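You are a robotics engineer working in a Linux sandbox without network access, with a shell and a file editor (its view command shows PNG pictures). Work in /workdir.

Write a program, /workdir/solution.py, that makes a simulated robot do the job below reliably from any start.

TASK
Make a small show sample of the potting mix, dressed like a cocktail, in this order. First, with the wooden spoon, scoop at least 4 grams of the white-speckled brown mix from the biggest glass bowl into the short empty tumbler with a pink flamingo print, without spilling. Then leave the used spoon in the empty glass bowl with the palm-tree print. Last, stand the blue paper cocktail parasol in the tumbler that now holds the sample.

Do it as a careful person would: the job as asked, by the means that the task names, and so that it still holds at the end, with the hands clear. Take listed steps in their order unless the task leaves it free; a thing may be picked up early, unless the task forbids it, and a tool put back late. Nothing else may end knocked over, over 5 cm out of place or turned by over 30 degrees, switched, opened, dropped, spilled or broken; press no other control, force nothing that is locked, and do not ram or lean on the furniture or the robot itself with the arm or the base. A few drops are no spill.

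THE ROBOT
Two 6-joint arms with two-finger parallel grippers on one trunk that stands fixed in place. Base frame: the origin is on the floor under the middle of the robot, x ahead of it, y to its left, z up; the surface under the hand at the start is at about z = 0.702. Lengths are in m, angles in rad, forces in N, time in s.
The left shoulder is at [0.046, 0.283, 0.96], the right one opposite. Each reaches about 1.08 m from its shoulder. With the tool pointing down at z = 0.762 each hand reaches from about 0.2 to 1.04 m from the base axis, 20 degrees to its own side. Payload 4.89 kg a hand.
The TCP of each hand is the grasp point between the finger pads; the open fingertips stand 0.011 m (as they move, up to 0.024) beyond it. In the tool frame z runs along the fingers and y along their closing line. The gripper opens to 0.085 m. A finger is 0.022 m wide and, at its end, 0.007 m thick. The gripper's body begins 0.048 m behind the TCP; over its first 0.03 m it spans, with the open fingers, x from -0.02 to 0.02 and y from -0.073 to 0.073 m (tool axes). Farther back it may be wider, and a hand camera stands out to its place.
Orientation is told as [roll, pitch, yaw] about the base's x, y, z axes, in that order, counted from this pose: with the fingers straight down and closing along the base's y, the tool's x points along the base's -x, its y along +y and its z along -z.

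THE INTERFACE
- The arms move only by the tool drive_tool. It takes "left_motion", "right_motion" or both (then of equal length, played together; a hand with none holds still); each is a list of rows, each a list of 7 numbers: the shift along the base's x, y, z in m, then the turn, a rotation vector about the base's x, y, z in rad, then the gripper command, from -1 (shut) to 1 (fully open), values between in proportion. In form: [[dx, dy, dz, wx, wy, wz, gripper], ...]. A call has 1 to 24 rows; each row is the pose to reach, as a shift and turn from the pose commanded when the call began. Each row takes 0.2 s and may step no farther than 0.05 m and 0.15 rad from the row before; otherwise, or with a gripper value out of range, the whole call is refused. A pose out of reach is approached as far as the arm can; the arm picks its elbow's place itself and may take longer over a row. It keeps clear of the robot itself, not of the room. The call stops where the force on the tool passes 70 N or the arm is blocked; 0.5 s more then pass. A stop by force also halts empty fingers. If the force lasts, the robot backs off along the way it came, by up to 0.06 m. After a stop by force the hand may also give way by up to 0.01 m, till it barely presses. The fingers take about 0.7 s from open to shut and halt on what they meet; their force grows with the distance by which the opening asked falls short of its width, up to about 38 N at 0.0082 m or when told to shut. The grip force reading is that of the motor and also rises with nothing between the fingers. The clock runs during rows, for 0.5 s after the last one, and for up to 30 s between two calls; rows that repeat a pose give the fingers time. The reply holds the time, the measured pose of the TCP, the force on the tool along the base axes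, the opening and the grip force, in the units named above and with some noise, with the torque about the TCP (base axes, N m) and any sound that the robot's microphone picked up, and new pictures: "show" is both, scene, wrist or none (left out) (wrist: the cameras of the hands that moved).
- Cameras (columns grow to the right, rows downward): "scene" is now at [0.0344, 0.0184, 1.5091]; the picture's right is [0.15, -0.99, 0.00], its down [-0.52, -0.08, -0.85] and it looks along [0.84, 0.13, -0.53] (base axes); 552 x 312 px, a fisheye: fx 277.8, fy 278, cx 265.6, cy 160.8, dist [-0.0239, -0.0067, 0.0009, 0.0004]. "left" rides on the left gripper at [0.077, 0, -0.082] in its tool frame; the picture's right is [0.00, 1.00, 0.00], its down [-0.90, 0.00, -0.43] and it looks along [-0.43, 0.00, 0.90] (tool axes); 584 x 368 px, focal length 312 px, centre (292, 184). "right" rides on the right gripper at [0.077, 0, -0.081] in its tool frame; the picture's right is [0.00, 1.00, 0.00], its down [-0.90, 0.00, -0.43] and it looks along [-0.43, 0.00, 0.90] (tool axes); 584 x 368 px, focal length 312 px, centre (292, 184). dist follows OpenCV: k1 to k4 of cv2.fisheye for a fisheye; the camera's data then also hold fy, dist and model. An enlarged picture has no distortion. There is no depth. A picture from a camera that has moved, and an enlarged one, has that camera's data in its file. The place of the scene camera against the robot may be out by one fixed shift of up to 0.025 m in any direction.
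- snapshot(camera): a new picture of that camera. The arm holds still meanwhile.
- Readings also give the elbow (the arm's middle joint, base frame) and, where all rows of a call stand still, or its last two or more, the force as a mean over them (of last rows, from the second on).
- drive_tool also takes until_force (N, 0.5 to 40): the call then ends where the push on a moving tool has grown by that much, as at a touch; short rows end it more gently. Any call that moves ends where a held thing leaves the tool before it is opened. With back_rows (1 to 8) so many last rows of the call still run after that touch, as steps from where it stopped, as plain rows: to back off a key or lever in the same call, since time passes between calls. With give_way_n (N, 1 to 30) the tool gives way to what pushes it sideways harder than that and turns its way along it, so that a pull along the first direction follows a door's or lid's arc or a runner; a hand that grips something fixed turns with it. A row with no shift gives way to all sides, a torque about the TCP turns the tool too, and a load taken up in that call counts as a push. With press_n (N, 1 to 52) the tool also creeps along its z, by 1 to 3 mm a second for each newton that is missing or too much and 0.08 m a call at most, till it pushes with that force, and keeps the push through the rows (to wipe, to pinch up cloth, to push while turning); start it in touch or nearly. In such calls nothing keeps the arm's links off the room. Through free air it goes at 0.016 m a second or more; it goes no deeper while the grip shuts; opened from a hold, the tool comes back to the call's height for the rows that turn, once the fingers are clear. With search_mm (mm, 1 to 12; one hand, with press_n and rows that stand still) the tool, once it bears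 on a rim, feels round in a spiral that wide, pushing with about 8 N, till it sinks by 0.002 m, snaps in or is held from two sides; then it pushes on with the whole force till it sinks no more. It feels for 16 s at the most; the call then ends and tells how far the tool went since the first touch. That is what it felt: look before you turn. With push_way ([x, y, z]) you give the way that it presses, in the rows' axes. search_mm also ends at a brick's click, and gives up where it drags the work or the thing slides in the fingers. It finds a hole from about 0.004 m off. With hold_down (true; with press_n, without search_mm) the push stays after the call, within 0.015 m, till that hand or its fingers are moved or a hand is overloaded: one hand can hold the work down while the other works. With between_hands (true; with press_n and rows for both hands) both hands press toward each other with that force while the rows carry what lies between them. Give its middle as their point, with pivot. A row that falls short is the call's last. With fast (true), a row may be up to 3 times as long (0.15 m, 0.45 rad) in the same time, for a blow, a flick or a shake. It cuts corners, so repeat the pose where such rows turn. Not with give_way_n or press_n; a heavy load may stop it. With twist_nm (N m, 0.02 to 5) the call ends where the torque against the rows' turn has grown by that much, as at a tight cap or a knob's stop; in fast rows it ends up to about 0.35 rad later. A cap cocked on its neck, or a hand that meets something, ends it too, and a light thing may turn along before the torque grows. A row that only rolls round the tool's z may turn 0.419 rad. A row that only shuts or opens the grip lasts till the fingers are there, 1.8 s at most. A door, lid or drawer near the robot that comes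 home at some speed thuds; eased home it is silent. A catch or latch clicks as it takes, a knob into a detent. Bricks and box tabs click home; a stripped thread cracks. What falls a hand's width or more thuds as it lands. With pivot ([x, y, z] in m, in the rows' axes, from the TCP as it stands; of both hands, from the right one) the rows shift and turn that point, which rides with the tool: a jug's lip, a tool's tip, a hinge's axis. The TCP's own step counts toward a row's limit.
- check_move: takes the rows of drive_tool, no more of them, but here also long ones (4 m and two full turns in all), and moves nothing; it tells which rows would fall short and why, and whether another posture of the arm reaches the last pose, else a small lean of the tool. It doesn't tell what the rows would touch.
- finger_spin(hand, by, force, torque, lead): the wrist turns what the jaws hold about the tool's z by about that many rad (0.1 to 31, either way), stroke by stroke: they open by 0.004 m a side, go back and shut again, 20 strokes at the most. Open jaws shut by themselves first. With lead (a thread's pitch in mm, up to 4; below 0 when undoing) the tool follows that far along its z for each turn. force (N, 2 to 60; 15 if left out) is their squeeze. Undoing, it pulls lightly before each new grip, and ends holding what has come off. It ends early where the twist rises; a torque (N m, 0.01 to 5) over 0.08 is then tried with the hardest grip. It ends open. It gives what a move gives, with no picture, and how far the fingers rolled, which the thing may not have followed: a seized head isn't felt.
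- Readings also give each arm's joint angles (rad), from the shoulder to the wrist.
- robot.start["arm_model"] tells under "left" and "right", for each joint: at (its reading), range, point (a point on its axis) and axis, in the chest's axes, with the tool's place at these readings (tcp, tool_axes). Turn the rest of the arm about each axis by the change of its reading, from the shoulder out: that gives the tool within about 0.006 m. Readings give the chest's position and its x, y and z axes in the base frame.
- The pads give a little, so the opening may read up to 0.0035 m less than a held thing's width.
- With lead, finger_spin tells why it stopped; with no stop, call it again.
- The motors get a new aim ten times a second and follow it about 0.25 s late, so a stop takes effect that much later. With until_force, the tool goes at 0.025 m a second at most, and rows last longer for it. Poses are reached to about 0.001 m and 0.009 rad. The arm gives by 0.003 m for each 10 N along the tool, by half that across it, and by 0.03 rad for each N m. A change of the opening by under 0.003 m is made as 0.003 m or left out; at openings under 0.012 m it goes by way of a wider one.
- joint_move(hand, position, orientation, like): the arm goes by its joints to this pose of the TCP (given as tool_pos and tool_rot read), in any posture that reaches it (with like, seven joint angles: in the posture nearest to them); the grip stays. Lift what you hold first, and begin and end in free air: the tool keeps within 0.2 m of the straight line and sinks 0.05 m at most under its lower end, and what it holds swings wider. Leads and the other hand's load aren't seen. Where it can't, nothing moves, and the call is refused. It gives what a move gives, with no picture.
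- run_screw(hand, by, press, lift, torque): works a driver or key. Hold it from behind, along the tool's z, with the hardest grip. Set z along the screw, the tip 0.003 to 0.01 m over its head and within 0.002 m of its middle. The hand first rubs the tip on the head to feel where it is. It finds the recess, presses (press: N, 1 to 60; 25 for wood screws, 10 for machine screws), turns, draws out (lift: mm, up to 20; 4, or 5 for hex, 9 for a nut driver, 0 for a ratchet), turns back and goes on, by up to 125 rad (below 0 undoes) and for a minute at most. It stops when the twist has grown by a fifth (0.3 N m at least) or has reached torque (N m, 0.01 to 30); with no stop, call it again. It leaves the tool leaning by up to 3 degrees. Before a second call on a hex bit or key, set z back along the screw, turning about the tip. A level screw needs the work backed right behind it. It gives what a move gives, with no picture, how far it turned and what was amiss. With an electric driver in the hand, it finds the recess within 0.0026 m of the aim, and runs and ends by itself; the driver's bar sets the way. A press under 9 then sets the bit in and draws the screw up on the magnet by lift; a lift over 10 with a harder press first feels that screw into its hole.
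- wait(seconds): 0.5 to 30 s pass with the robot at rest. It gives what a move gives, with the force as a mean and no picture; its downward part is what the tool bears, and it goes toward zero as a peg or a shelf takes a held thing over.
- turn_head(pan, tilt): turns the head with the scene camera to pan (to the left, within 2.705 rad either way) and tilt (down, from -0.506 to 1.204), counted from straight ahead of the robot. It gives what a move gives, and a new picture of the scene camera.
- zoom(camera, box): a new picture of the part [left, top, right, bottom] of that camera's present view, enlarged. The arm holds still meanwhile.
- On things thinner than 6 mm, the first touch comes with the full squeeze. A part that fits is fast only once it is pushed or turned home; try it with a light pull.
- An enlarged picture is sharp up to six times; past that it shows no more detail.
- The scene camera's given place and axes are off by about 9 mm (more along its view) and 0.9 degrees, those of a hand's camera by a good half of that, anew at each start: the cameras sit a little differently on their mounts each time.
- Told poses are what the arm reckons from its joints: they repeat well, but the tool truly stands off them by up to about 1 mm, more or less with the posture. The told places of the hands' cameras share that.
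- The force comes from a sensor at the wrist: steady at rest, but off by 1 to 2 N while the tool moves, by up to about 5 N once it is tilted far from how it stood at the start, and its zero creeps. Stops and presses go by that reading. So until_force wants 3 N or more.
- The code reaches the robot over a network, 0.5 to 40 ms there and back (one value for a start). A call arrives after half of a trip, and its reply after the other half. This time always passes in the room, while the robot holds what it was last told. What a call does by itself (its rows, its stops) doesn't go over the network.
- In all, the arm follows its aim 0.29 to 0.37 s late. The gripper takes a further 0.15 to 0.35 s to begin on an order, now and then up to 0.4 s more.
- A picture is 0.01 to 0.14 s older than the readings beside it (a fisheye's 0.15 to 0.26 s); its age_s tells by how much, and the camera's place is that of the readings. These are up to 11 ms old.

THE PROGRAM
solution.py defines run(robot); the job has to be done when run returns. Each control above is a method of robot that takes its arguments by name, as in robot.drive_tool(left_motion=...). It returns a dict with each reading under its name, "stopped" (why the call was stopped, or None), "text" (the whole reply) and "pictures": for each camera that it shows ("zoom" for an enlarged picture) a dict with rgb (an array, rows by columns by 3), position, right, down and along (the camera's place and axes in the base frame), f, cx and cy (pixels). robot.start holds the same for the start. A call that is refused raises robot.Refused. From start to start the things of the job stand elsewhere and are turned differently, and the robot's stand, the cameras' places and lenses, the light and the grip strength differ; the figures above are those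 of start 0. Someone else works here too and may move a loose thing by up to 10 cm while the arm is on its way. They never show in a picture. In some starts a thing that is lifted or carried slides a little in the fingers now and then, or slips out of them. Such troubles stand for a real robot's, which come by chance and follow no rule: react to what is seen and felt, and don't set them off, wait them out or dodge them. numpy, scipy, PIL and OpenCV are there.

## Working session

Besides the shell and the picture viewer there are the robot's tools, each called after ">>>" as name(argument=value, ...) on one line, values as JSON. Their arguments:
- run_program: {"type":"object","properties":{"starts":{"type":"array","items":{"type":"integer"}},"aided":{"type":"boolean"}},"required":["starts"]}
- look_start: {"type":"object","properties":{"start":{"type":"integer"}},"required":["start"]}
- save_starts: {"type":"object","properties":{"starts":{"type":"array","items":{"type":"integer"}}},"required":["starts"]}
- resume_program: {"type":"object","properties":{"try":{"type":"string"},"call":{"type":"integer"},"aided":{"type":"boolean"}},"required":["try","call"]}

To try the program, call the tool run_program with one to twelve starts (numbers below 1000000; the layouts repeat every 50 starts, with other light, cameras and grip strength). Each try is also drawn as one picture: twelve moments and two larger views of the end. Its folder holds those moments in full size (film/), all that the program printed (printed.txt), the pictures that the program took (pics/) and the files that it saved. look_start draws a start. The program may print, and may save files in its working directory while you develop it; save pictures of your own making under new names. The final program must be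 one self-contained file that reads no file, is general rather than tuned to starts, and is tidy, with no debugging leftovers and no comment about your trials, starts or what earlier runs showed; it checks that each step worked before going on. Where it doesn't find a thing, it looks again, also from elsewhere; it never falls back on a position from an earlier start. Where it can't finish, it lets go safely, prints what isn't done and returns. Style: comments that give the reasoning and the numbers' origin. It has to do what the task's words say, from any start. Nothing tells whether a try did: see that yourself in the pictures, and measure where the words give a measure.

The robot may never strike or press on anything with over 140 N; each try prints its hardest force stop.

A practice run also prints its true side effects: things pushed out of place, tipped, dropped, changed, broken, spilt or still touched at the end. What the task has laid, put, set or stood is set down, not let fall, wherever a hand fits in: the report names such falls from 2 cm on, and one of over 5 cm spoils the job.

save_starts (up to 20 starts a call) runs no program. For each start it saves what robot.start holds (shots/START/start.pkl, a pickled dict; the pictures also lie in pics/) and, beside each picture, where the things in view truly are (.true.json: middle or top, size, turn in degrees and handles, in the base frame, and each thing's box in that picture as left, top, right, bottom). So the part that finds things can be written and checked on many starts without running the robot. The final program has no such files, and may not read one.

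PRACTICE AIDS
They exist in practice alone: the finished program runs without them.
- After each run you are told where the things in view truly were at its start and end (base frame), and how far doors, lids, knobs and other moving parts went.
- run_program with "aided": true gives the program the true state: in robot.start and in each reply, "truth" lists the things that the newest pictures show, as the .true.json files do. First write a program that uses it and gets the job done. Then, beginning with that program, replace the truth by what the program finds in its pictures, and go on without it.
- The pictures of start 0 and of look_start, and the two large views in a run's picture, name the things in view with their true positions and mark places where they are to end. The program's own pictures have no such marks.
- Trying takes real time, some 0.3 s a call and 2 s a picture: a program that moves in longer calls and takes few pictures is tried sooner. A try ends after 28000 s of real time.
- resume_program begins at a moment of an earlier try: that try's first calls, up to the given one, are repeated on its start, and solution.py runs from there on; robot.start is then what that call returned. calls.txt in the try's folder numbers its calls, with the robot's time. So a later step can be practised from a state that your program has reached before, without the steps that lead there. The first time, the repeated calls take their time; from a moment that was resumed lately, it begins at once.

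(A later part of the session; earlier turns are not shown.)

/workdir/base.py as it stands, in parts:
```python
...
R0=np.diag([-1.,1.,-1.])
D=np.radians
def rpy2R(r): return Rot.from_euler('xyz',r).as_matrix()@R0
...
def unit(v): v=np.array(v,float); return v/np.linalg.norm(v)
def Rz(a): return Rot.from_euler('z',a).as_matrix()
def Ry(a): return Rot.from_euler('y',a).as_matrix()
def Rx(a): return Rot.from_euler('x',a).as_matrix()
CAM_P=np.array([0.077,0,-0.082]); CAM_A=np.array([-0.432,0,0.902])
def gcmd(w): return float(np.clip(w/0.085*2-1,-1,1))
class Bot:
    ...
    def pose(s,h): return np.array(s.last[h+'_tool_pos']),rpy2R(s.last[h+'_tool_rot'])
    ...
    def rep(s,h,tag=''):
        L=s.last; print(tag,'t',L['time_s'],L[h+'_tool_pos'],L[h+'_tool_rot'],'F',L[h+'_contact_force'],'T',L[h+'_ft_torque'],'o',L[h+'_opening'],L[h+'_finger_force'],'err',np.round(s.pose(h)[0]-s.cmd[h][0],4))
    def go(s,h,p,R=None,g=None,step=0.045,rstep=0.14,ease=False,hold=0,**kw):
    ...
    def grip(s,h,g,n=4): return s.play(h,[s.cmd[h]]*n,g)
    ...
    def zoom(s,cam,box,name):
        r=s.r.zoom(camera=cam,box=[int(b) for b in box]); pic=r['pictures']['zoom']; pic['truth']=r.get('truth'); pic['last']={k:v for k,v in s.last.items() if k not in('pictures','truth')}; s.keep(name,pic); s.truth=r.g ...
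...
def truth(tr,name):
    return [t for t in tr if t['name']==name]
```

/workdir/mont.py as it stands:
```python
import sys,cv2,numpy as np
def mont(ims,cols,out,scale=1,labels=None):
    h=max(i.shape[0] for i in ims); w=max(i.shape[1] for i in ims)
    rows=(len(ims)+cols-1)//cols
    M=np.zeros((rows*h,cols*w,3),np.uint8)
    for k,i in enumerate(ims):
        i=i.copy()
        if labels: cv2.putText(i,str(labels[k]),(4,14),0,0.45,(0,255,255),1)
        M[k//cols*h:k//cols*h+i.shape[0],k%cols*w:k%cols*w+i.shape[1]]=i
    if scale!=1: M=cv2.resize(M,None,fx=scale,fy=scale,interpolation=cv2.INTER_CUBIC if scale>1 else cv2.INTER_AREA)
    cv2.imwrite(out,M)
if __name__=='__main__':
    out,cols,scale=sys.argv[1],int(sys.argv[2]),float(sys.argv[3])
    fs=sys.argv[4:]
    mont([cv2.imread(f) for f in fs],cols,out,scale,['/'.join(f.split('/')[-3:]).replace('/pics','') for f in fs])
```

View /workdir/view/a.png

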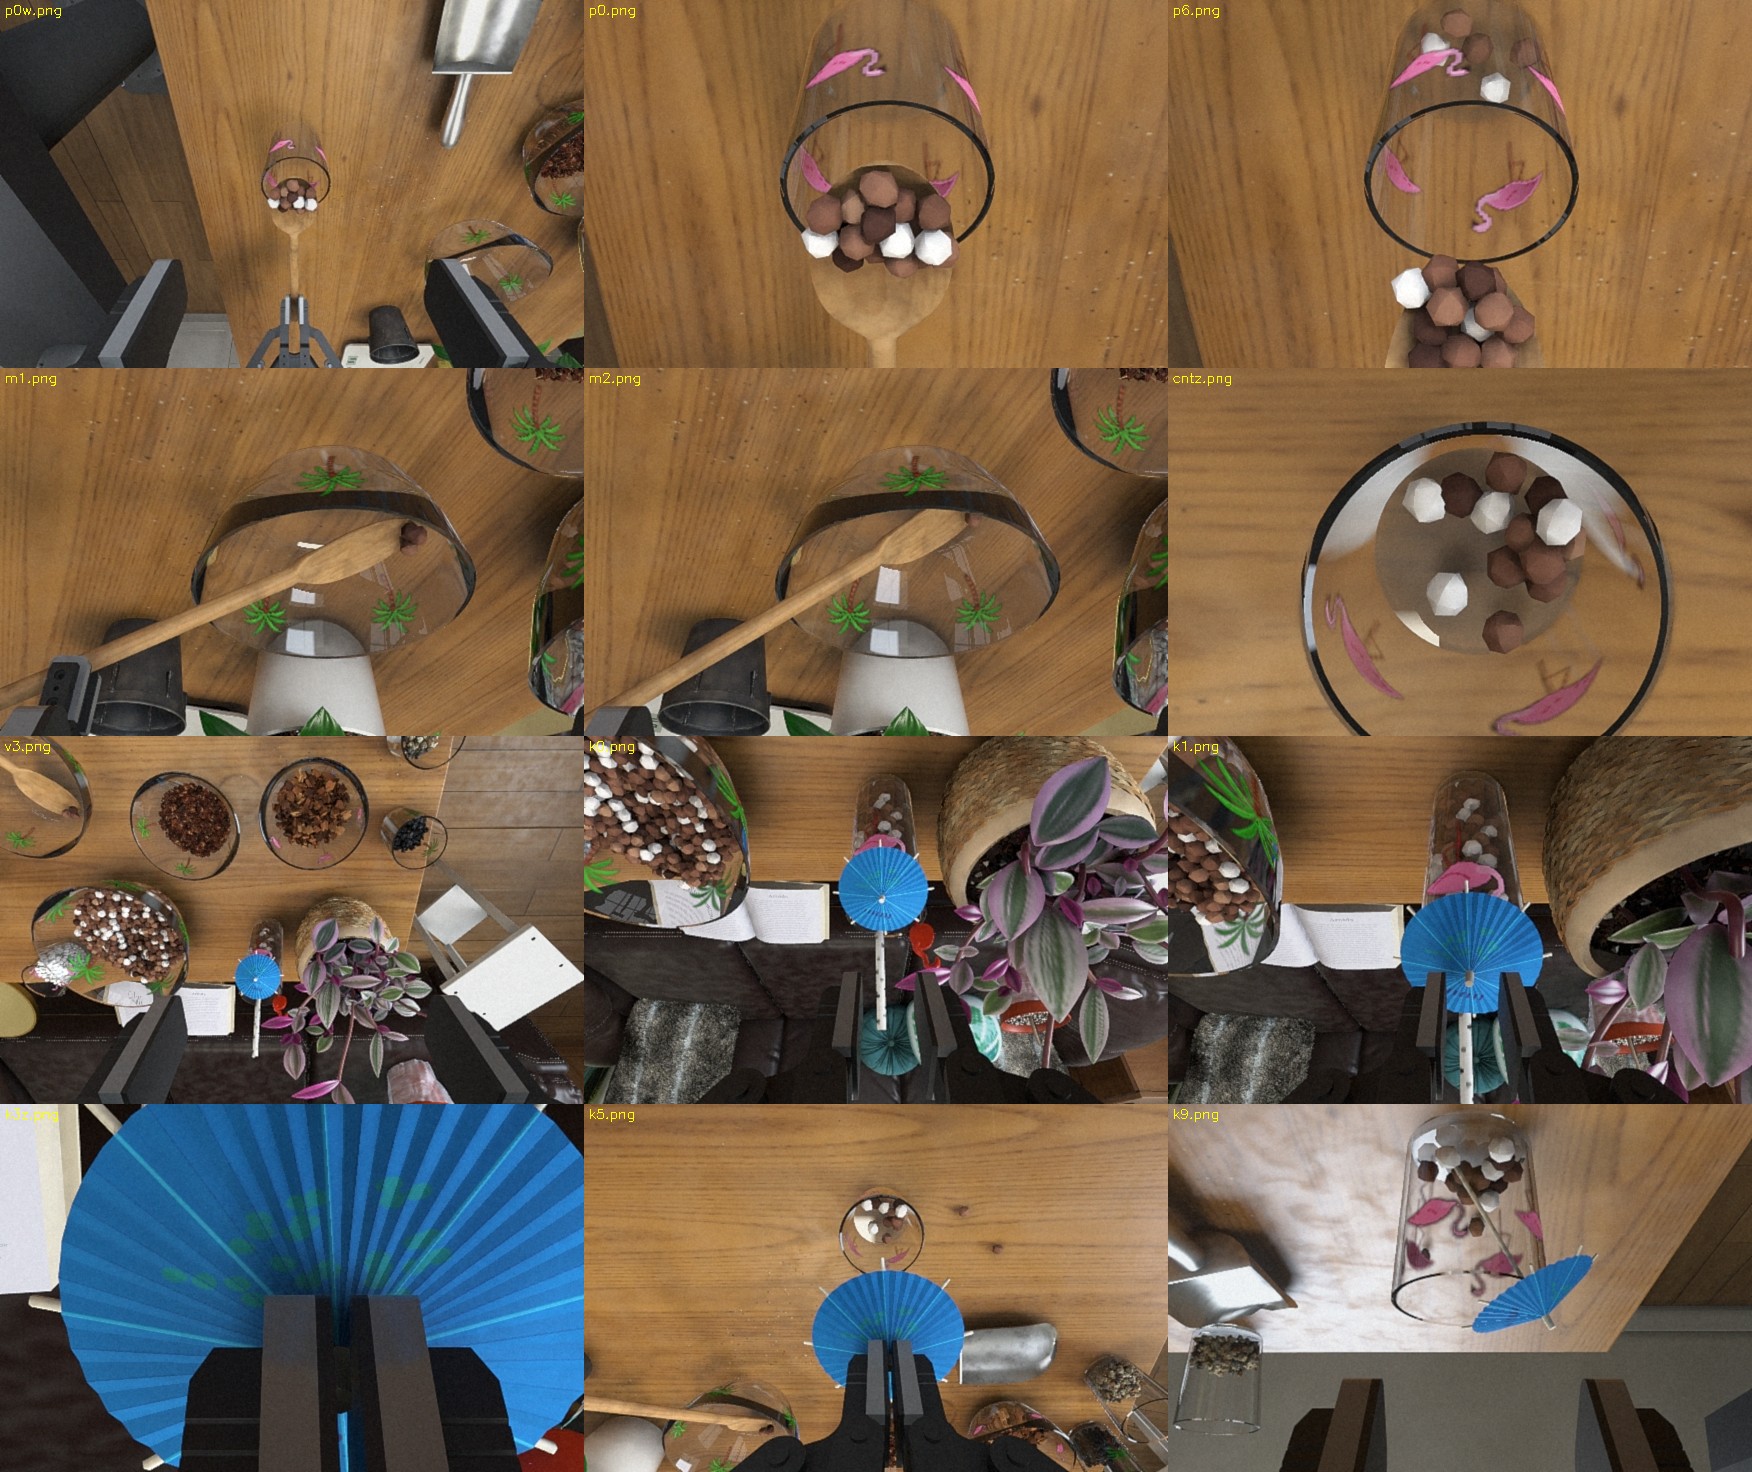

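```bash
cd /workdir && python3 - <<'E'
import json
t=json.load(open('shots/0/pics/000_scene.true.json'))
t=t if isinstance(t,list) else t.get('things',t)
for x in t:
    if any(k in x['name'] for k in('parasol','spoon','flamingo tumbler')): print(x)
E
cat > ex8.py <<'E'
L=0.222; A=D(28); PAD=0.0235
def tool(tip,h,th,roll=0):
    S=Rz(h)@Ry(th)@Rx(roll); R=S@Ry(-A)@R0
    return np.array(tip)-S[:,0]*L-R[:,2]*PAD,R
def near(tr,name,p): return np.array(min(truth(tr,name),key=lambda t:np.linalg.norm(np.array(t['centre'][:2])-p))['centre'])
class Lost(Exception): pass
class LB(Bot):
    held=None; tag=''; prev=None; pos={}
    def play(s,h,poses,g=None,**kw):
        for i in range(0,len(poses),12):
            Bot.play(s,h,poses[i:i+12],g,**kw); s.log()
            if s.last['stopped']: break
        if s.last['stopped'] and 'left the tool' in s.last['stopped']: raise Lost()
        return s.last
    def log(s):
        tr=s.last['truth']
        for t in tr:
            c=np.array(t['centre']); k=t['name']+('2' if t['name']=='flamingo tumbler' and c[0]>0.8 else '')
            if k in s.pos and np.linalg.norm(c-s.pos[k])>0.006 and not(s.held and s.held[1]==t['name']): print('MOVED',k,s.tag,s.last['time_s'],np.round((c-s.pos[k])*1000))
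            s.pos[k]=c
        if s.held:
            h,n=s.held; t=truth(tr,n)[0]; p,R=s.pose(h)
            if h=='right':
                S=R@R0@Ry(A); c=S.T@(np.array(t['centre'])-p-R[:,2]*PAD)*1000; e=S.T@(np.array(t['handles'][0])-p-R[:,2]*PAD)*1000
                v=np.array([c[0],c[2],e[2],c[1]])
            else: v=R.T@(np.array(t['centre'])-p)*1000
            if s.prev is None or np.abs(v-s.prev).max()>2: print(' ',s.tag,s.last['time_s'],np.round(v,0),s.last[h+'_opening'],s.last[h+'_finger_force']); s.prev=v
def spath(b,W,n,**kw):
    W=np.array(W,float); t=np.linspace(0,1,len(W))
    while True:
        u=np.arange(0,n+1)/n; u=(1-np.cos(np.pi*u))/2
        P=[tool(q[:3],*D(q[3:])) for q in PchipInterpolator(t,W)(u)]
        if all(np.linalg.norm(a[0]-c[0])<0.048 and Rot.from_matrix(a[1]@c[1].T).magnitude()<0.14 for a,c in zip(P,P[1:])): break
        n+=2
    return b.play('right',P[1:],**kw)
def spoon(b):
    get=lambda n:near(b.last['truth'],n,[0,0])*[1,1,0]
    b.tag='appr'
    for k in range(3):
        sp=truth(b.last['truth'],'wooden spoon')[0]; h=D(sp['yaw']); u=np.array([np.cos(h),np.sin(h),0])
        tip=np.array([*sp['centre'][:2],0.708])+u*0.1495
        p,R=tool(tip,h,0)
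        b.go('right',p+[0,0,0.15],R,g=gcmd(0.028))
        b.go('right',p+[0,0,0.016],step=0.02)
        if np.linalg.norm(np.subtract(truth(b.last['truth'],'wooden spoon')[0]['centre'],sp['centre']))<0.003: break
        b.go('right',p+[0,0,0.15])
    b.go('right',p+[0,0,0.0]); b.grip('right',-1); b.held=('right','wooden spoon'); b.tag='lift'; b.log()
    b.go('right',b.cmd['right'][0]+[0,0,0.17],step=0.02)
    B=get('big palm-print bowl'); b.tag='toB'
    hd=np.degrees(np.arctan2(B[1]+0.42,B[0]-0.06))-5; u=np.array([np.cos(D(hd)),np.sin(D(hd)),0])
    w=lambda r,z,th,ro=0:[*(B+u*r+[0,0,z]),hd,th,ro]
    b.go('right',*tool(B-u*0.15+[0,0,0.89],D(hd),0))
    B=get('big palm-print bowl')
    b.go('right',*tool(B-u*0.04+[0,0,0.80],D(hd),D(38))); b.tag='scoop'
    spath(b,[w(-0.04,0.80,38),w(-0.04,0.775,39),w(0,0.745,36),w(0.033,0.741,29),w(0.056,0.751,22),w(0.066,0.772,17),w(0.06,0.80,9),w(0.05,0.825,0)],48); b.tag='shed'
    spath(b,[w(0.05,0.825,0),w(0.05,0.825,0,15),w(0.05,0.825,0,-15),w(0.05,0.825,0)],24); b.tag='carry'
    T=get('flamingo tumbler')
    tumb=lambda r,z,th:[*(T+[0,r,0.787+z]),90,th,0]
    spath(b,[w(0.05,0.825,0),w(0.03,0.89,-2)],6)
    spath(b,[w(0.03,0.89,-2),tumb(0.028,0.1,-2)],24)
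    T=get('flamingo tumbler')
    t=truth(b.last['truth'],'wooden spoon')[0]
    if b.prev[1]<-6: print('sagged; skip pour'); return
    spath(b,[tumb(0.028,0.1,-2),tumb(0.028,0.011,0)],8); b.tag='pour'
    W=[tumb(0.028,0.011,0),tumb(0.022,-0.004,20),tumb(0.017,-0.012,30),tumb(0.014,-0.02,40),tumb(0.010,-0.026,50),tumb(0.006,-0.03,60),tumb(0.0,-0.032,70),tumb(-0.004,-0.034,80)]
    spath(b,W,48)
    spath(b,[W[-1],tumb(-0.008,0.04,80)],8); b.tag='toM'
    M=get('medium palm-print bowl')
    hd=25; u=np.array([np.cos(D(hd)),np.sin(D(hd)),0]); m=lambda r,z,th:[*(M+u*r+[0,0,z]),hd,th,0]
    spath(b,[tumb(-0.008,0.04,80),tumb(0,0.07,30)],8)
    spath(b,[tumb(0,0.07,30),m(0.02,0.85,30)],16)
    M=get('medium palm-print bowl')
    spath(b,[m(0.02,0.85,30),m(0.045,0.725,30)],12);
    b.grip('right',gcmd(0.035)); b.held=None; b.tag='rel'; p,R=b.cmd['right']; b.go('right',p-R[:,2]*0.05+[0,0,0.05])
def parasol(b):
    b.prev=None; b.tag='toP'
    ax=unit([-0.465,-0.04,0.884]); R=rpy2R([0,-D(28),0])
    for k in range(3):
        P=near(b.last['truth'],'paper cocktail parasol',[0,0]); K=P+ax*0.05
        b.go('left',K-R[:,2]*0.12,R,g=gcmd(0.02))
        b.go('left',K-R[:,2]*(0.024+0.004),step=0.02)
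        if np.linalg.norm(P-near(b.last['truth'],'paper cocktail parasol',[0,0]))<0.002: break
    b.go('left',K-R[:,2]*(0.024-0.0065),step=0.003)
    b.grip('left',-1); b.held=('left','paper cocktail parasol'); b.tag='plift'; b.log()
    b.go('left',b.cmd['left'][0]-R[:,2]*0.12,step=0.01); b.tag='pcarry'
    T=near(b.last['truth'],'flamingo tumbler',[0,0])*[1,1,0]
    b.go('left',T+[0,0,0.97],R0); b.tag='pdown'
    T=near(b.last['truth'],'flamingo tumbler',[0,0])*[1,1,0]
    b.go('left',T+[0,0,0.87])
    b.go('left',T+[0,0,0.712+0.1+0.0185+0.008],step=0.005)
    b.held=None; b.grip('left',gcmd(0.03)); b.go('left',T+[0,0,1.0])
def run(robot):
    b=LB(robot); b.pos={}
    Bot.play(b,'left',[(b.cmd['left'][0]+np.array([-0.02,0.03,0])*k,R0) for k in range(1,9)])
    b.last=robot.turn_head(pan=0,tilt=0.85); b.log()
    try: spoon(b)
    except Lost: print('LOST spoon',b.tag); b.grip('right',1,6)
    b.held=None
    try: b.go('right',b.cmd['right'][0]+[0,0,0.05]); b.go('right',[0.45,-0.4,1.1],R0)
    except Lost: pass
    try: parasol(b)
    except Lost: print('LOST parasol',b.tag); b.held=None; b.grip('left',1,8)
E
cat base.py ex8.py > solution.py
```

```text
{'name': 'wooden spoon', 'centre': [0.545, -0.165, 0.71], 'size': [0.299, 0.048, 0.016], 'yaw': 88.0, 'tilt': 0, 'foot_top_z': [0.702, 0.718], 'handles': [[0.542, -0.224, 0.708]], 'box': [296, 272, 383, 299]}
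{'name': 'flamingo tumbler', 'centre': [0.387, -0.022, 0.745], 'size': [0.073, 0.071, 0.085], 'yaw': 75.0, 'tilt': 0, 'foot_top_z': [0.702, 0.787], 'box': [284, 304, 310, 335]}
{'name': 'paper cocktail parasol', 'centre': [0.921, 0.12, 0.83], 'size': [0.067, 0.067, 0.1], 'yaw': -85.0, 'tilt': 28, 'foot_top_z': [0.77, 0.891], 'box': [266, 178, 282, 193]}
```

>>> run_program(starts=[3,4,5,8,9,10], aided=true)

```text
start 3: the program crashed; ended at 50 s after 23 calls; force stops 0; side effects: spilled 7 ml or g; wooden spoon is still touched; something was spilt; picture: runs/014_start3/film.png
truly, at the start (base frame, m): wooden spoon middle [0.421, -0.089, 0.71], turned 93.0 degrees; big palm-print bowl middle [0.85, -0.106, 0.758], turned -90.0 degrees; flamingo tumbler middle [0.283, -0.039, 0.745], turned -2.0 degrees; medium palm-print bowl middle [0.625, -0.175, 0.742], turned -85.0 degrees; paper cocktail parasol middle [0.871, 0.119, 0.83], turned -85.0 degrees; small flamingo bowl middle [0.66, 0.195, 0.738], turned -35.0 degrees; palm-print tumbler middle [0.69, 0.335, 0.745], turned 0.0 degrees; plain glass tumbler middle [0.565, 0.325, 0.745], turned -20.0 degrees; flamingo stirrer middle [0.888, 0.129, 0.808], turned -89.0 degrees; potted tradescantia middle [0.859, 0.259, 0.863], turned -90.0 degrees; spotted paper straw middle [0.892, 0.115, 0.825], turned -88.0 degrees; flour scoop middle [0.515, 0.13, 0.723], turned -86.0 degrees; small palm-print bowl middle [0.675, 0.025, 0.738], turned -70.0 degrees; tall flamingo glass middle [0.879, 0.12, 0.782], turned -90.0 degrees; small nursery pot middle [0.545, -0.42, 0.744], turned -90.0 degrees; potted climbing plant middle [0.74, -0.37, 0.815], turned -90.0 degrees
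truly, at the end (base frame, m): wooden spoon middle [0.283, -0.161, 0.839], turned 90.0 degrees; big palm-print bowl middle [0.85, -0.106, 0.758], turned -90.0 degrees; flamingo tumbler middle [0.283, -0.039, 0.745], turned -2.0 degrees; medium palm-print bowl middle [0.625, -0.175, 0.742], turned -85.0 degrees; paper cocktail parasol middle [0.871, 0.119, 0.83], turned -85.0 degrees; plain glass tumbler middle [0.565, 0.325, 0.745], turned -20.0 degrees; small nursery pot middle [0.545, -0.42, 0.744], turned -90.0 degrees; palm-print tumbler middle [0.69, 0.335, 0.745], turned 0.0 degrees; left table drawer middle [0.405, 0.007, 0.597], slid to 0.0 (shut 0.0, open 0.3); small flamingo bowl middle [0.66, 0.195, 0.738], turned -35.0 degrees; potted climbing plant middle [0.74, -0.37, 0.815], turned -90.0 degrees
truly, parts that move: left table drawer slides from 0 (shut) to 300 (open) mm: 0 at the start, 0 to 0 on the way, 0 at the end; right table drawer slides from 0 (shut) to 300 (open) mm: 0 at the start, 0 to 0 on the way, 0 at the end
  lift 12.5 [73.  1. -1. -0.] 0.0126 38.8
  toB 19.6 [73. -3. -1. -0.] 0.0118 38.4
  scoop 25.9 [73.  4.  1.  0.] 0.0118 39.2
STOP None ["right hand out of reach, approached as far as the arm can: row 5 (row 5: the arm would meet the robot's body; short by 0.01 m and 0.0 rad)"]
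STOP None ["right hand out of reach, approached as far as the arm can: row 1 (row 1: the arm would meet the robot's body; short by 0.035 m and 0.017 rad)"]
Traceback (most recent call last):
  File "solution.py", line 154, in run
    try: spoon(b)
         ~~~~~^^^
  File "solution.py", line 124, in spoon
    spath(b,W,48)
    ~~~~~^^^^^^^^
  File "solution.py", line 93, in spath
    return b.play('right',P[1:],**kw)
           ~~~~~~^^^^^^^^^^^^^^^^^^^^
  File "solution.py", line 69, in play
    Bot.play(s,h,poses[i:i+12],g,**kw); s.log()
    ~~~~~~~~^^^^^^^^^^^^^^^^^^^^^^^^^^
  File "solution.py", line 25, in play
    s.last=s.r.drive_tool(**{h+'_motion':rows},**kw)
           ~~~~~~~~~~~~~~^^^^^^^^^^^^^^^^^^^^^^^^^^^
Refused: row 1 steps farther than a row can; nothing moved

start 4: the program ran to its end; ended at 100 s after 44 calls; force stops 0; side effects: none; picture: runs/014_start4/film.png
truly, at the start (base frame, m): wooden spoon middle [0.595, -0.115, 0.71], turned 88.0 degrees; big palm-print bowl middle [0.95, -0.055, 0.758], turned -90.0 degrees; flamingo tumbler middle [0.426, 0.004, 0.745], turned -168.0 degrees; medium palm-print bowl middle [0.725, -0.125, 0.742], turned -85.0 degrees; paper cocktail parasol middle [0.971, 0.17, 0.83], turned -85.0 degrees; small nursery pot middle [0.645, -0.37, 0.744], turned -90.0 degrees; potted climbing plant middle [0.84, -0.32, 0.815], turned -90.0 degrees; plain glass tumbler middle [0.665, 0.375, 0.745], turned -20.0 degrees; small flamingo bowl middle [0.76, 0.245, 0.738], turned -35.0 degrees; palm-print tumbler middle [0.79, 0.385, 0.745], turned 0.0 degrees; kitchen scale middle [0.685, -0.575, 0.711], turned -90.0 degrees; flour scoop middle [0.615, 0.18, 0.723], turned -86.0 degrees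; kitchen scale tare button middle [0.599, -0.63, 0.721], slid to -0.0 (shut 0.0, open 0.002); flamingo stirrer middle [0.988, 0.179, 0.808], turned -89.0 degrees; potted tradescantia middle [0.959, 0.309, 0.863], turned -90.0 degrees; small palm-print bowl middle [0.775, 0.075, 0.738], turned -70.0 degrees
truly, at the end (base frame, m): wooden spoon middle [0.657, -0.162, 0.789], turned 25.0 degrees; big palm-print bowl middle [0.95, -0.055, 0.758], turned -90.0 degrees; flamingo tumbler middle [0.426, 0.004, 0.745], turned -167.0 degrees; medium palm-print bowl middle [0.727, -0.128, 0.742], turned -80.0 degrees; paper cocktail parasol middle [0.426, 0.017, 0.756], turned -85.0 degrees; flour scoop middle [0.615, 0.18, 0.723], turned -86.0 degrees; small nursery pot middle [0.645, -0.37, 0.744], turned -90.0 degrees; left table drawer middle [0.505, 0.057, 0.597], slid to 0.0 (shut 0.0, open 0.3); small palm-print bowl middle [0.775, 0.075, 0.738], turned -70.0 degrees
truly, parts that move: kitchen scale tare button slides from 0 (shut) to 2 (open) mm: -0 at the start, -0 to -0 on the way, -0 at the end; left table drawer slides from 0 (shut) to 300 (open) mm: 0 at the start, 0 to 0 on the way, 0 at the end; right table drawer slides from 0 (shut) to 300 (open) mm: 0 at the start, 0 to 0 on the way, 0 at the end
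MOVED medium palm-print bowl appr 8.4 [-46. -31.  23.]
MOVED medium palm-print bowl appr 9.4 [-7. -2.  2.]
MOVED medium palm-print bowl appr 11.2 [ 2.  9. -1.]
  lift 11.2 [73.  1. -1.  1.] 0.012 38.2
MOVED medium palm-print bowl lift 13.6 [ 53.  21. -24.]
  toB 17.8 [72. -1. -1. -0.] 0.012 37.9
  scoop 23.8 [73.  5. -0. -0.] 0.012 37.4
  toM 66.7 [73.  2. -0. -0.] 0.012 37.7
  toM 72.9 [83. -6. -4. -1.] 0.0347 0.0
  plift 86.9 [-1.  1. 67.] 0.0036 33.5
MOVED paper cocktail parasol pdown 98.5 [ -1.  13. -16.]

start 5: the program ran to its end; ended at 100 s after 44 calls; force stops 0; side effects: none; picture: runs/014_start5/film.png
truly, at the start (base frame, m): wooden spoon middle [0.545, -0.115, 0.71], turned 88.0 degrees; big palm-print bowl middle [0.9, -0.056, 0.758], turned -90.0 degrees; flamingo tumbler middle [0.413, -0.037, 0.745], turned -17.0 degrees; medium palm-print bowl middle [0.675, -0.125, 0.742], turned -85.0 degrees; paper cocktail parasol middle [0.921, 0.169, 0.83], turned -85.0 degrees; potted climbing plant middle [0.79, -0.32, 0.815], turned -90.0 degrees; small nursery pot middle [0.595, -0.37, 0.744], turned -90.0 degrees; plain glass tumbler middle [0.615, 0.375, 0.745], turned -20.0 degrees; small flamingo bowl middle [0.71, 0.245, 0.738], turned -35.0 degrees; flour scoop middle [0.565, 0.18, 0.723], turned -86.0 degrees; palm-print tumbler middle [0.74, 0.385, 0.745], turned 0.0 degrees; kitchen scale middle [0.635, -0.575, 0.711], turned -90.0 degrees; small palm-print bowl middle [0.725, 0.075, 0.738], turned -70.0 degrees; flamingo stirrer middle [0.938, 0.179, 0.808], turned -89.0 degrees; potted tradescantia middle [0.909, 0.308, 0.863], turned -90.0 degrees; flamingo tumbler middle [0.979, -0.21, 0.745], turned -90.0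 degrees
truly, at the end (base frame, m): wooden spoon middle [0.604, -0.16, 0.789], turned 25.0 degrees; big palm-print bowl middle [0.9, -0.056, 0.758], turned -90.0 degrees; flamingo tumbler middle [0.413, -0.037, 0.745], turned -17.0 degrees; medium palm-print bowl middle [0.675, -0.125, 0.742], turned -85.0 degrees; paper cocktail parasol middle [0.407, -0.023, 0.756], turned -88.0 degrees; small nursery pot middle [0.595, -0.37, 0.744], turned -90.0 degrees; flour scoop middle [0.565, 0.18, 0.723], turned -86.0 degrees; left table drawer middle [0.455, 0.057, 0.597], slid to 0.0 (shut 0.0, open 0.3); small palm-print bowl middle [0.725, 0.075, 0.738], turned -70.0 degrees
truly, parts that move: left table drawer slides from 0 (shut) to 300 (open) mm: 0 at the start, 0 to 0 on the way, 0 at the end
  lift 11.3 [72.  2. -0.  0.] 0.0124 36.6
  toB 16.2 [72. -1. -0.  1.] 0.0124 36.4
  scoop 23.9 [72.  4.  0.  1.] 0.0121 37.1
  carry 45.2 [72. -6. -1. -1.] 0.0121 36.3
  carry 47.5 [73. -1. -1. -0.] 0.0121 37.4
  toM 64.6 [73. -7. -2. -0.] 0.0121 36.5
  toM 74.0 [82. -7. -5. -2.] 0.0348 0.0
  plift 86.4 [-1.  2. 68.] 0.0036 31.9
  plift 90.3 [-0. -0. 70.] 0.0032 31.9
  pdown 94.4 [-1.  0. 72.] 0.0032 31.2
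MOVED paper cocktail parasol pdown 98.3 [-2.  3. -6.]
MOVED paper cocktail parasol pdown 99.8 [-5. 11. -5.]

start 8: the program ran to its end; ended at 77 s after 36 calls; force stops 0; side effects: wooden spoon is still touched; picture: runs/014_start8/film.png
truly, at the start (base frame, m): wooden spoon middle [0.505, -0.204, 0.71], turned -83.0 degrees; big palm-print bowl middle [0.9, -0.106, 0.758], turned -90.0 degrees; flamingo tumbler middle [0.387, -0.084, 0.745], turned 21.0 degrees; medium palm-print bowl middle [0.675, -0.175, 0.742], turned -85.0 degrees; paper cocktail parasol middle [0.921, 0.119, 0.83], turned -85.0 degrees; flour scoop middle [0.565, 0.13, 0.723], turned -86.0 degrees; small nursery pot middle [0.595, -0.42, 0.744], turned -90.0 degrees; small palm-print bowl middle [0.725, 0.025, 0.738], turned -70.0 degrees; small flamingo bowl middle [0.71, 0.195, 0.738], turned -35.0 degrees; potted climbing plant middle [0.79, -0.37, 0.815], turned -90.0 degrees; plain glass tumbler middle [0.615, 0.325, 0.745], turned -20.0 degrees; palm-print tumbler middle [0.74, 0.335, 0.745], turned 0.0 degrees; tall flamingo glass middle [0.929, 0.12, 0.782], turned -90.0 degrees; potted tradescantia middle [0.909, 0.258, 0.863], turned -90.0 degrees
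truly, at the end (base frame, m): wooden spoon middle [0.448, -0.4, 1.058], turned -2.0 degrees; big palm-print bowl middle [0.915, -0.102, 0.758], turned -90.0 degrees; flamingo tumbler middle [0.387, -0.084, 0.745], turned 21.0 degrees; medium palm-print bowl middle [0.675, -0.175, 0.742], turned -85.0 degrees; paper cocktail parasol middle [0.372, -0.082, 0.756], turned -87.0 degrees; small nursery pot middle [0.595, -0.42, 0.744], turned -90.0 degrees; flour scoop middle [0.565, 0.13, 0.723], turned -86.0 degrees; left table drawer middle [0.455, 0.007, 0.597], slid to 0.0 (shut 0.0, open 0.3); small palm-print bowl middle [0.725, 0.025, 0.738], turned -70.0 degrees; potted climbing plant middle [0.79, -0.37, 0.815], turned -90.0 degrees
truly, parts that move: left table drawer slides from 0 (shut) to 300 (open) mm: 0 at the start, 0 to 0 on the way, 0 at the end; right table drawer slides from 0 (shut) to 300 (open) mm: 0 at the start, 0 to 0 on the way, 0 at the end
MOVED wooden spoon appr 8.5 [-11. -62.   0.]
  lift 16.0 [73.  1. -1. -0.] 0.0124 20.0
  lift 18.4 [72. -4. -2. -1.] 0.0124 19.7
  toB 21.6 [ 70. -13.  -4.  -1.] 0.012 20.1
  toB 24.2 [ 68. -26.  -8.   0.] 0.012 20.0
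  scoop 30.4 [ 13. -14.  14.  -0.] 0.0115 19.9
MOVED big palm-print bowl scoop 33.5 [12.  3.  0.]
  scoop 33.5 [  7. -17.  19.  -1.] 0.0111 20.0
  scoop 36.6 [  6. -18.  21.  -0.] 0.0111 20.1
  carry 45.7 [  4. -20.  23.  -0.] 0.0111 19.6
  carry 48.8 [  7. -17.  17.  -1.] 0.0111 19.8
sagged; skip pour
MOVED wooden spoon carry 53.0 [ 0.  0. 50.]
MOVED wooden spoon carry 56.0 [  62. -131.  144.]
  plift 63.8 [-0.  2. 67.] 0.0036 15.7
  plift 66.9 [-1. -0. 68.] 0.0036 15.9
MOVED paper cocktail parasol pdown 75.9 [-16.   2. -15.]

start 9: the program ran to its end; ended at 98 s after 44 calls; force stops 0; side effects: none; picture: runs/014_start9/film.png
truly, at the start (base frame, m): wooden spoon middle [0.545, -0.065, 0.71], turned 88.0 degrees; big palm-print bowl middle [0.9, -0.006, 0.758], turned -90.0 degrees; flamingo tumbler middle [0.4, 0.021, 0.745], turned 151.0 degrees; medium palm-print bowl middle [0.675, -0.075, 0.742], turned -85.0 degrees; paper cocktail parasol middle [0.921, 0.219, 0.83], turned -85.0 degrees; potted climbing plant middle [0.79, -0.27, 0.815], turned -90.0 degrees; palm-print tumbler middle [0.74, 0.435, 0.745], turned 0.0 degrees; small flamingo bowl middle [0.71, 0.295, 0.738], turned -35.0 degrees; plain glass tumbler middle [0.615, 0.425, 0.745], turned -20.0 degrees; small nursery pot middle [0.595, -0.32, 0.744], turned -90.0 degrees; potted tradescantia middle [0.909, 0.358, 0.863], turned -90.0 degrees; flamingo stirrer middle [0.938, 0.229, 0.808], turned -89.0 degrees; flour scoop middle [0.565, 0.23, 0.723], turned -86.0 degrees; tall flamingo glass middle [0.929, 0.22, 0.782], turned -90.0 degrees; small palm-print bowl middle [0.725, 0.125, 0.738], turned -70.0 degrees; kitchen scale middle [0.635, -0.525, 0.711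], turned -90.0 degrees
truly, at the end (base frame, m): wooden spoon middle [0.605, -0.111, 0.789], turned 26.0 degrees; big palm-print bowl middle [0.9, -0.006, 0.758], turned -90.0 degrees; flamingo tumbler middle [0.4, 0.021, 0.745], turned 151.0 degrees; medium palm-print bowl middle [0.675, -0.075, 0.742], turned -85.0 degrees; paper cocktail parasol middle [0.39, 0.007, 0.757], turned -82.0 degrees; flour scoop middle [0.565, 0.23, 0.723], turned -86.0 degrees; small nursery pot middle [0.595, -0.32, 0.744], turned -90.0 degrees; left table drawer middle [0.455, 0.107, 0.597], slid to 0.0 (shut 0.0, open 0.3); kitchen scale tare button middle [0.549, -0.58, 0.721], slid to -0.0 (shut 0.0, open 0.002); small palm-print bowl middle [0.725, 0.125, 0.738], turned -70.0 degrees; kitchen scale middle [0.635, -0.525, 0.711], turned -90.0 degrees
truly, parts that move: left table drawer slides from 0 (shut) to 300 (open) mm: 0 at the start, 0 to 0 on the way, 0 at the end; right table drawer slides from 0 (shut) to 300 (open) mm: 0 at the start, 0 to 0 on the way, 0 at the end; kitchen scale tare button slides from 0 (shut) to 2 (open) mm: -0 at the start, -0 to -0 on the way, -0 at the end
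  lift 11.2 [73.  2. -0. -0.] 0.0125 31.8
  lift 13.6 [72. -1. -0. -0.] 0.0125 31.6
  toB 17.6 [73. -3. -2. -0.] 0.0122 31.0
  scoop 23.8 [73.  4.  0. -0.] 0.0122 31.5
  toM 63.7 [73. -2. -1. -0.] 0.0122 31.9
  toM 73.1 [83. -6. -5. -2.] 0.0353 0.0
  plift 85.3 [-1.  1. 68.] 0.003 26.9
  pcarry 91.9 [-0.  1. 71.] 0.003 27.0
MOVED paper cocktail parasol pdown 97.0 [-4. -5. -7.]
MOVED paper cocktail parasol pdown 98.4 [-7. -9. -3.]

start 10: the program ran to its end; ended at 101 s after 44 calls; force stops 0; side effects: none; picture: runs/014_start10/film.png
truly, at the start (base frame, m): wooden spoon middle [0.495, -0.115, 0.71], turned 88.0 degrees; big palm-print bowl middle [0.85, -0.056, 0.758], turned -90.0 degrees; flamingo tumbler middle [0.402, 0.018, 0.745], turned -31.0 degrees; medium palm-print bowl middle [0.625, -0.125, 0.742], turned -85.0 degrees; paper cocktail parasol middle [0.871, 0.169, 0.83], turned -85.0 degrees; potted climbing plant middle [0.74, -0.32, 0.815], turned -90.0 degrees; flour scoop middle [0.515, 0.18, 0.723], turned -86.0 degrees; small flamingo bowl middle [0.66, 0.245, 0.738], turned -35.0 degrees; plain glass tumbler middle [0.565, 0.375, 0.745], turned -20.0 degrees; small nursery pot middle [0.545, -0.37, 0.744], turned -90.0 degrees; small palm-print bowl middle [0.675, 0.075, 0.738], turned -70.0 degrees; palm-print tumbler middle [0.69, 0.385, 0.745], turned 0.0 degrees; flamingo tumbler middle [0.929, -0.21, 0.745], turned -90.0 degrees
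truly, at the end (base frame, m): wooden spoon middle [0.555, -0.16, 0.789], turned 26.0 degrees; big palm-print bowl middle [0.85, -0.056, 0.758], turned -90.0 degrees; flamingo tumbler middle [0.402, 0.018, 0.745], turned -31.0 degrees; medium palm-print bowl middle [0.625, -0.125, 0.742], turned -85.0 degrees; paper cocktail parasol middle [0.382, 0.02, 0.758], turned -86.0 degrees; flour scoop middle [0.515, 0.18, 0.723], turned -86.0 degrees; small nursery pot middle [0.545, -0.37, 0.744], turned -90.0 degrees; small palm-print bowl middle [0.675, 0.075, 0.738], turned -70.0 degrees; left table drawer middle [0.405, 0.057, 0.597], slid to 0.0 (shut 0.0, open 0.3); potted climbing plant middle [0.74, -0.32, 0.815], turned -90.0 degrees; small flamingo bowl middle [0.66, 0.245, 0.738], turned -35.0 degrees; kitchen scale middle [0.585, -0.575, 0.711], turned -90.0 degrees; kitchen scale tare button middle [0.499, -0.63, 0.721], slid to -0.0 (shut 0.0, open 0.002)
truly, parts that move: left table drawer slides from 0 (shut) to 300 (open) mm: 0 at the start, 0 to 0 on the way, 0 at the end; right table drawer slides from 0 (shut) to 300 (open) mm: 0 at the start, 0 to 0 on the way, 0 at the end; kitchen scale tare button slides from 0 (shut) to 2 (open) mm: -0 at the start, -0 to -0 on the way, -0 at the end
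  lift 11.3 [73.  2.  0. -0.] 0.0123 34.5
  lift 13.8 [73. -0. -0. -0.] 0.0123 35.3
  scoop 24.0 [72.  5.  1.  0.] 0.012 34.9
  toM 67.6 [73.  3.  1.  0.] 0.012 35.2
  toM 74.0 [84. -6. -4. -2.] 0.0352 0.0
  plift 88.2 [-1.  1. 68.] 0.0032 30.1
MOVED paper cocktail parasol pdown 100.0 [-20.   2. -14.]
```

```bash
cd /workdir/runs/014_start4 && ls film && head -12 calls.txt | cut -c1-200 && python3 ../../mont.py ../../view/a.png 2 1 $(ls film/*.png | head -4)
```

```text
00_0s.png
01_8s.png
02_14s.png
03_27s.png
04_39s.png
05_45s.png
06_56s.png
07_61s.png
08_73s.png
09_87s.png
10_94s.png
11_100s.png
1 2.2 s drive_tool
2 3.4 s turn_head
3 6.4 s drive_tool
4 8.4 s drive_tool
5 9.4 s drive_tool
6 11.2 s drive_tool
7 13.6 s drive_tool
8 16.0 s drive_tool
9 17.8 s drive_tool
10 20.8 s drive_tool
11 23.8 s drive_tool
12 26.8 s drive_tool
```

View /workdir/view/a.png

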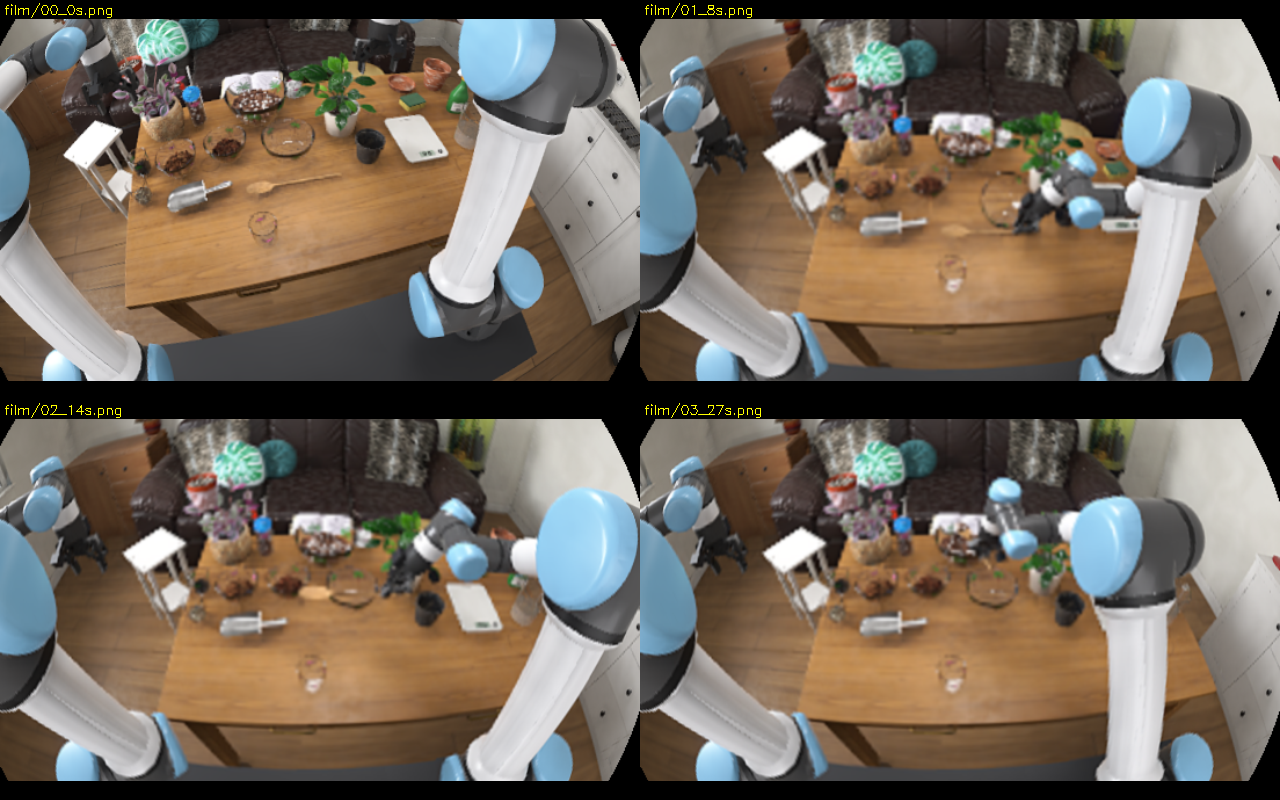

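```bash
cd /workdir && cat > ex9.py <<'E'
def run(robot):
    b=Bot(robot); b.g['right']=gcmd(0.028); b.rep('right')
    p=b.cmd['right'][0].copy()
    R=rpy2R([0,-0.45,-1.57]); b.go('left',np.array([0.62,-0.18,0.78])-R@(CAM_P+CAM_A*0.36),R)
    for k,dz in enumerate([0.05,0.075,0.09,0.105,0.12,0.134]):
        b.go('right',p-[0,0,dz],step=0.02); b.zoom('left',[142,84,442,284],'d%d'%k)
        print(dz,[(t['centre'],t['tilt']) for t in truth(b.truth,'medium palm-print bowl')],b.last['right_contact_force'])
    robot.turn_head(pan=2,tilt=0)
E
cat base.py ex9.py > solution.py
```

```text
(no output)
```

>>> resume_program(try="014_start4", call=3, aided=true)

```text
start 4: the program ran to its end; ended at 19 s after 14 calls; force stops 0; side effects: blend bowl tipped; blend bowl was pushed out of place; blend bowl is still touched; picture: runs/015_start4/film.png
truly, at the start (base frame, m): wooden spoon middle [0.595, -0.115, 0.71], turned 88.0 degrees; big palm-print bowl middle [0.95, -0.055, 0.758], turned -90.0 degrees; flamingo tumbler middle [0.426, 0.004, 0.745], turned -168.0 degrees; medium palm-print bowl middle [0.725, -0.125, 0.742], turned -85.0 degrees; paper cocktail parasol middle [0.971, 0.17, 0.83], turned -85.0 degrees; small nursery pot middle [0.645, -0.37, 0.744], turned -90.0 degrees; potted climbing plant middle [0.84, -0.32, 0.815], turned -90.0 degrees; plain glass tumbler middle [0.665, 0.375, 0.745], turned -20.0 degrees; small flamingo bowl middle [0.76, 0.245, 0.738], turned -35.0 degrees; palm-print tumbler middle [0.79, 0.385, 0.745], turned 0.0 degrees; kitchen scale middle [0.685, -0.575, 0.711], turned -90.0 degrees; flour scoop middle [0.615, 0.18, 0.723], turned -86.0 degrees; kitchen scale tare button middle [0.599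, -0.63, 0.721], slid to -0.0 (shut 0.0, open 0.002); flamingo stirrer middle [0.988, 0.179, 0.808], turned -89.0 degrees; potted tradescantia middle [0.959, 0.309, 0.863], turned -90.0 degrees; small palm-print bowl middle [0.775, 0.075, 0.738], turned -70.0 degrees
truly, at the end (base frame, m): wooden spoon middle [0.595, -0.115, 0.71], turned 88.0 degrees; big palm-print bowl middle [0.95, -0.055, 0.758], turned -90.0 degrees; flamingo tumbler middle [0.426, 0.004, 0.745], turned -168.0 degrees; medium palm-print bowl middle [0.669, -0.163, 0.763], turned -81.0 degrees; paper cocktail parasol middle [0.971, 0.17, 0.83], turned -85.0 degrees; small nursery pot middle [0.645, -0.37, 0.744], turned -90.0 degrees; potted climbing plant middle [0.84, -0.32, 0.815], turned -90.0 degrees; small palm-print bowl middle [0.775, 0.075, 0.738], turned -70.0 degrees; flour scoop middle [0.615, 0.18, 0.723], turned -86.0 degrees; small flamingo bowl middle [0.76, 0.245, 0.738], turned -35.0 degrees; kitchen scale middle [0.685, -0.575, 0.711], turned -90.0 degrees; spotted paper straw middle [0.992, 0.165, 0.825], turned -88.0 degrees; flamingo stirrer middle [0.988, 0.179, 0.808], turned -89.0 degrees; flamingo tumbler middle [1.029, -0.21, 0.745], turned -90.0 degrees; plain glass tumbler middle [0.665, 0.375, 0.745], turned -20.0 degrees; tall flamingo glass middle [0.979, 0.171, 0.782], turned -90.0 degrees
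truly, parts that move: kitchen scale tare button slides from 0 (shut) to 2 (open) mm: -0 at the start, -0 to -0 on the way, -0 at the end; left table drawer slides from 0 (shut) to 300 (open) mm: 0 at the start, 0 to 0 on the way, 0 at the end; right table drawer slides from 0 (shut) to 300 (open) mm: 0 at the start, 0 to 0 on the way, 0 at the end
 t 6.4 [0.592, -0.1988, 0.879] [-0.004, -0.487, 1.534] F [1.2, 0.1, -0.9] T [0.06, 0.14, 0.1] o 0.0277 0.1 err [0. 0. 0.]
0.05 [([0.69, -0.156, 0.742], 0)] [0.3, 0.4, -0.6]
0.075 [([0.686, -0.159, 0.743], 1)] [-0.8, -0.5, 5.3]
0.09 [([0.677, -0.162, 0.751], 13)] [-1.1, -1.2, 3.3]
0.105 [([0.68, -0.162, 0.756], 23)] [-2.0, -0.3, 1.7]
0.12 [([0.677, -0.161, 0.759], 34)] [-1.5, -0.3, 1.9]
0.134 [([0.669, -0.163, 0.763], 46)] [-1.8, -1.5, 1.5]
```

```bash
cd /workdir && python3 - <<'E'
s=open('ex8.py').read()
head=s[:s.index('def spoon(b)')]
head=head.replace("L=0.222; A=D(28); PAD=0.0235\n","H=dict(L=0.222,A=D(28),PAD=0.0235)\n").replace("    S=Rz(h)@Ry(th)@Rx(roll); R=S@Ry(-A)@R0\n","    L,A,PAD=H['L'],H['A'],H['PAD']; S=Rz(h)@Ry(th)@Rx(roll); R=S@Ry(-A)@R0\n").replace("                S=R@R0@Ry(A);","                A,PAD=H['A'],H['PAD']; S=R@R0@Ry(A);").replace("v=np.array([c[0],c[2],e[2],c[1]])","sl=(c[2]-e[2])/(c[0]-e[0]); v=np.array([c[0]+149.5,c[2]-sl*c[0],np.degrees(np.arctan(sl)),c[1]])")
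open('ex8h.py','w').write(head)
E
cat > ex10.py <<'E'
def pick(b):
    b.tag='appr'; H.update(L=0.222,A=D(28),PAD=0.0235)
    for k in range(3):
        sp=truth(b.last['truth'],'wooden spoon')[0]; h=D(sp['yaw']); u=np.array([np.cos(h),np.sin(h),0])
        tip=np.array([*sp['centre'][:2],0.708])+u*0.1495
        p,R=tool(tip,h,0)
        b.go('right',p+[0,0,0.15],R,g=gcmd(0.028))
        b.go('right',p+[0,0,0.016],step=0.02)
        if np.linalg.norm(np.subtract(truth(b.last['truth'],'wooden spoon')[0]['centre'],sp['centre']))<0.003: break
        b.go('right',p+[0,0,0.15])
    b.go('right',p+[0,0,0.0]); b.grip('right',-1); b.held=('right','wooden spoon'); b.tag='lift'; b.log()
    b.go('right',b.cmd['right'][0]+[0,0,0.2],step=0.03)
def frame(b):
    B=near(b.last['truth'],'big palm-print bowl',[0,0])*[1,1,0]
    hd=np.degrees(np.arctan2(B[1]+0.42,B[0]-0.06))-5; u=np.array([np.cos(D(hd)),np.sin(D(hd)),0])
    return B,hd,u,lambda r,z,th,ro=0:[*(B+u*r+[0,0,z]),hd,th,ro]
def regrip(b,L,A):
    B,hd,u,w=frame(b); b.tag='lay'
    b.go('right',*tool(B+u*0.05+[0,0,0.92],D(hd),0))
    B,hd,u,w=frame(b)
    spath(b,[w(0.05,0.92,0),w(0.055,0.80,15),w(0.055,0.762,20)],14)
    b.held=None; b.grip('right',gcmd(0.03)); t=truth(b.last['truth'],'wooden spoon')[0]; c=np.array(t['centre'])-B
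    print(' laid',round(c@u,3),round(np.cross(u,c)[2],3),c[2],t['tilt'],t['yaw']-round(hd))
    b.go('right',b.cmd['right'][0]+[0,0,0.03]); H.update(L=L,A=D(A),PAD=0.006)
    p,R=tool(B+u*0.055+[0,0,0.76],D(hd),D(20))
    b.go('right',p-R[:,2]*0.04,R); b.go('right',p,R,step=0.02); b.grip('right',-1); b.prev=None; b.held=('right','wooden spoon'); b.tag='deep%.2f'%L; b.log()
    spath(b,[w(0.055,0.76,20),w(0.05,0.83,5),w(0.04,0.92,0)],10)
    for k in range(2):
        spath(b,[w(0.04,0.92,0),[0.45,0,0,90,0,0]+np.array([0,0,0.92,0,0,0])],24)
        spath(b,[[0.45,0,0.92,90,0,0],[0.45,0,0.88,90,60,0],[0.45,0,0.92,90,0,0]],36)
        spath(b,[[0.45,0,0.92,90,0,0],w(0.04,0.92,0)],24)
def run(robot):
    b=LB(robot); b.pos={}
    Bot.play(b,'left',[(b.cmd['left'][0]+np.array([-0.02,0.03,0])*k,R0) for k in range(1,9)])
    b.last=robot.turn_head(pan=0,tilt=0.85); b.log()
    try:
        pick(b); regrip(b,0.14,35); regrip(b,0.215,28)
    except Lost: print('LOST spoon',b.tag,b.last['time_s']); b.held=None; b.grip('right',1,6)
    robot.turn_head(pan=2.5,tilt=-0.4)
E
cat base.py ex8h.py ex10.py > solution.py
```

```text
(no output)
```

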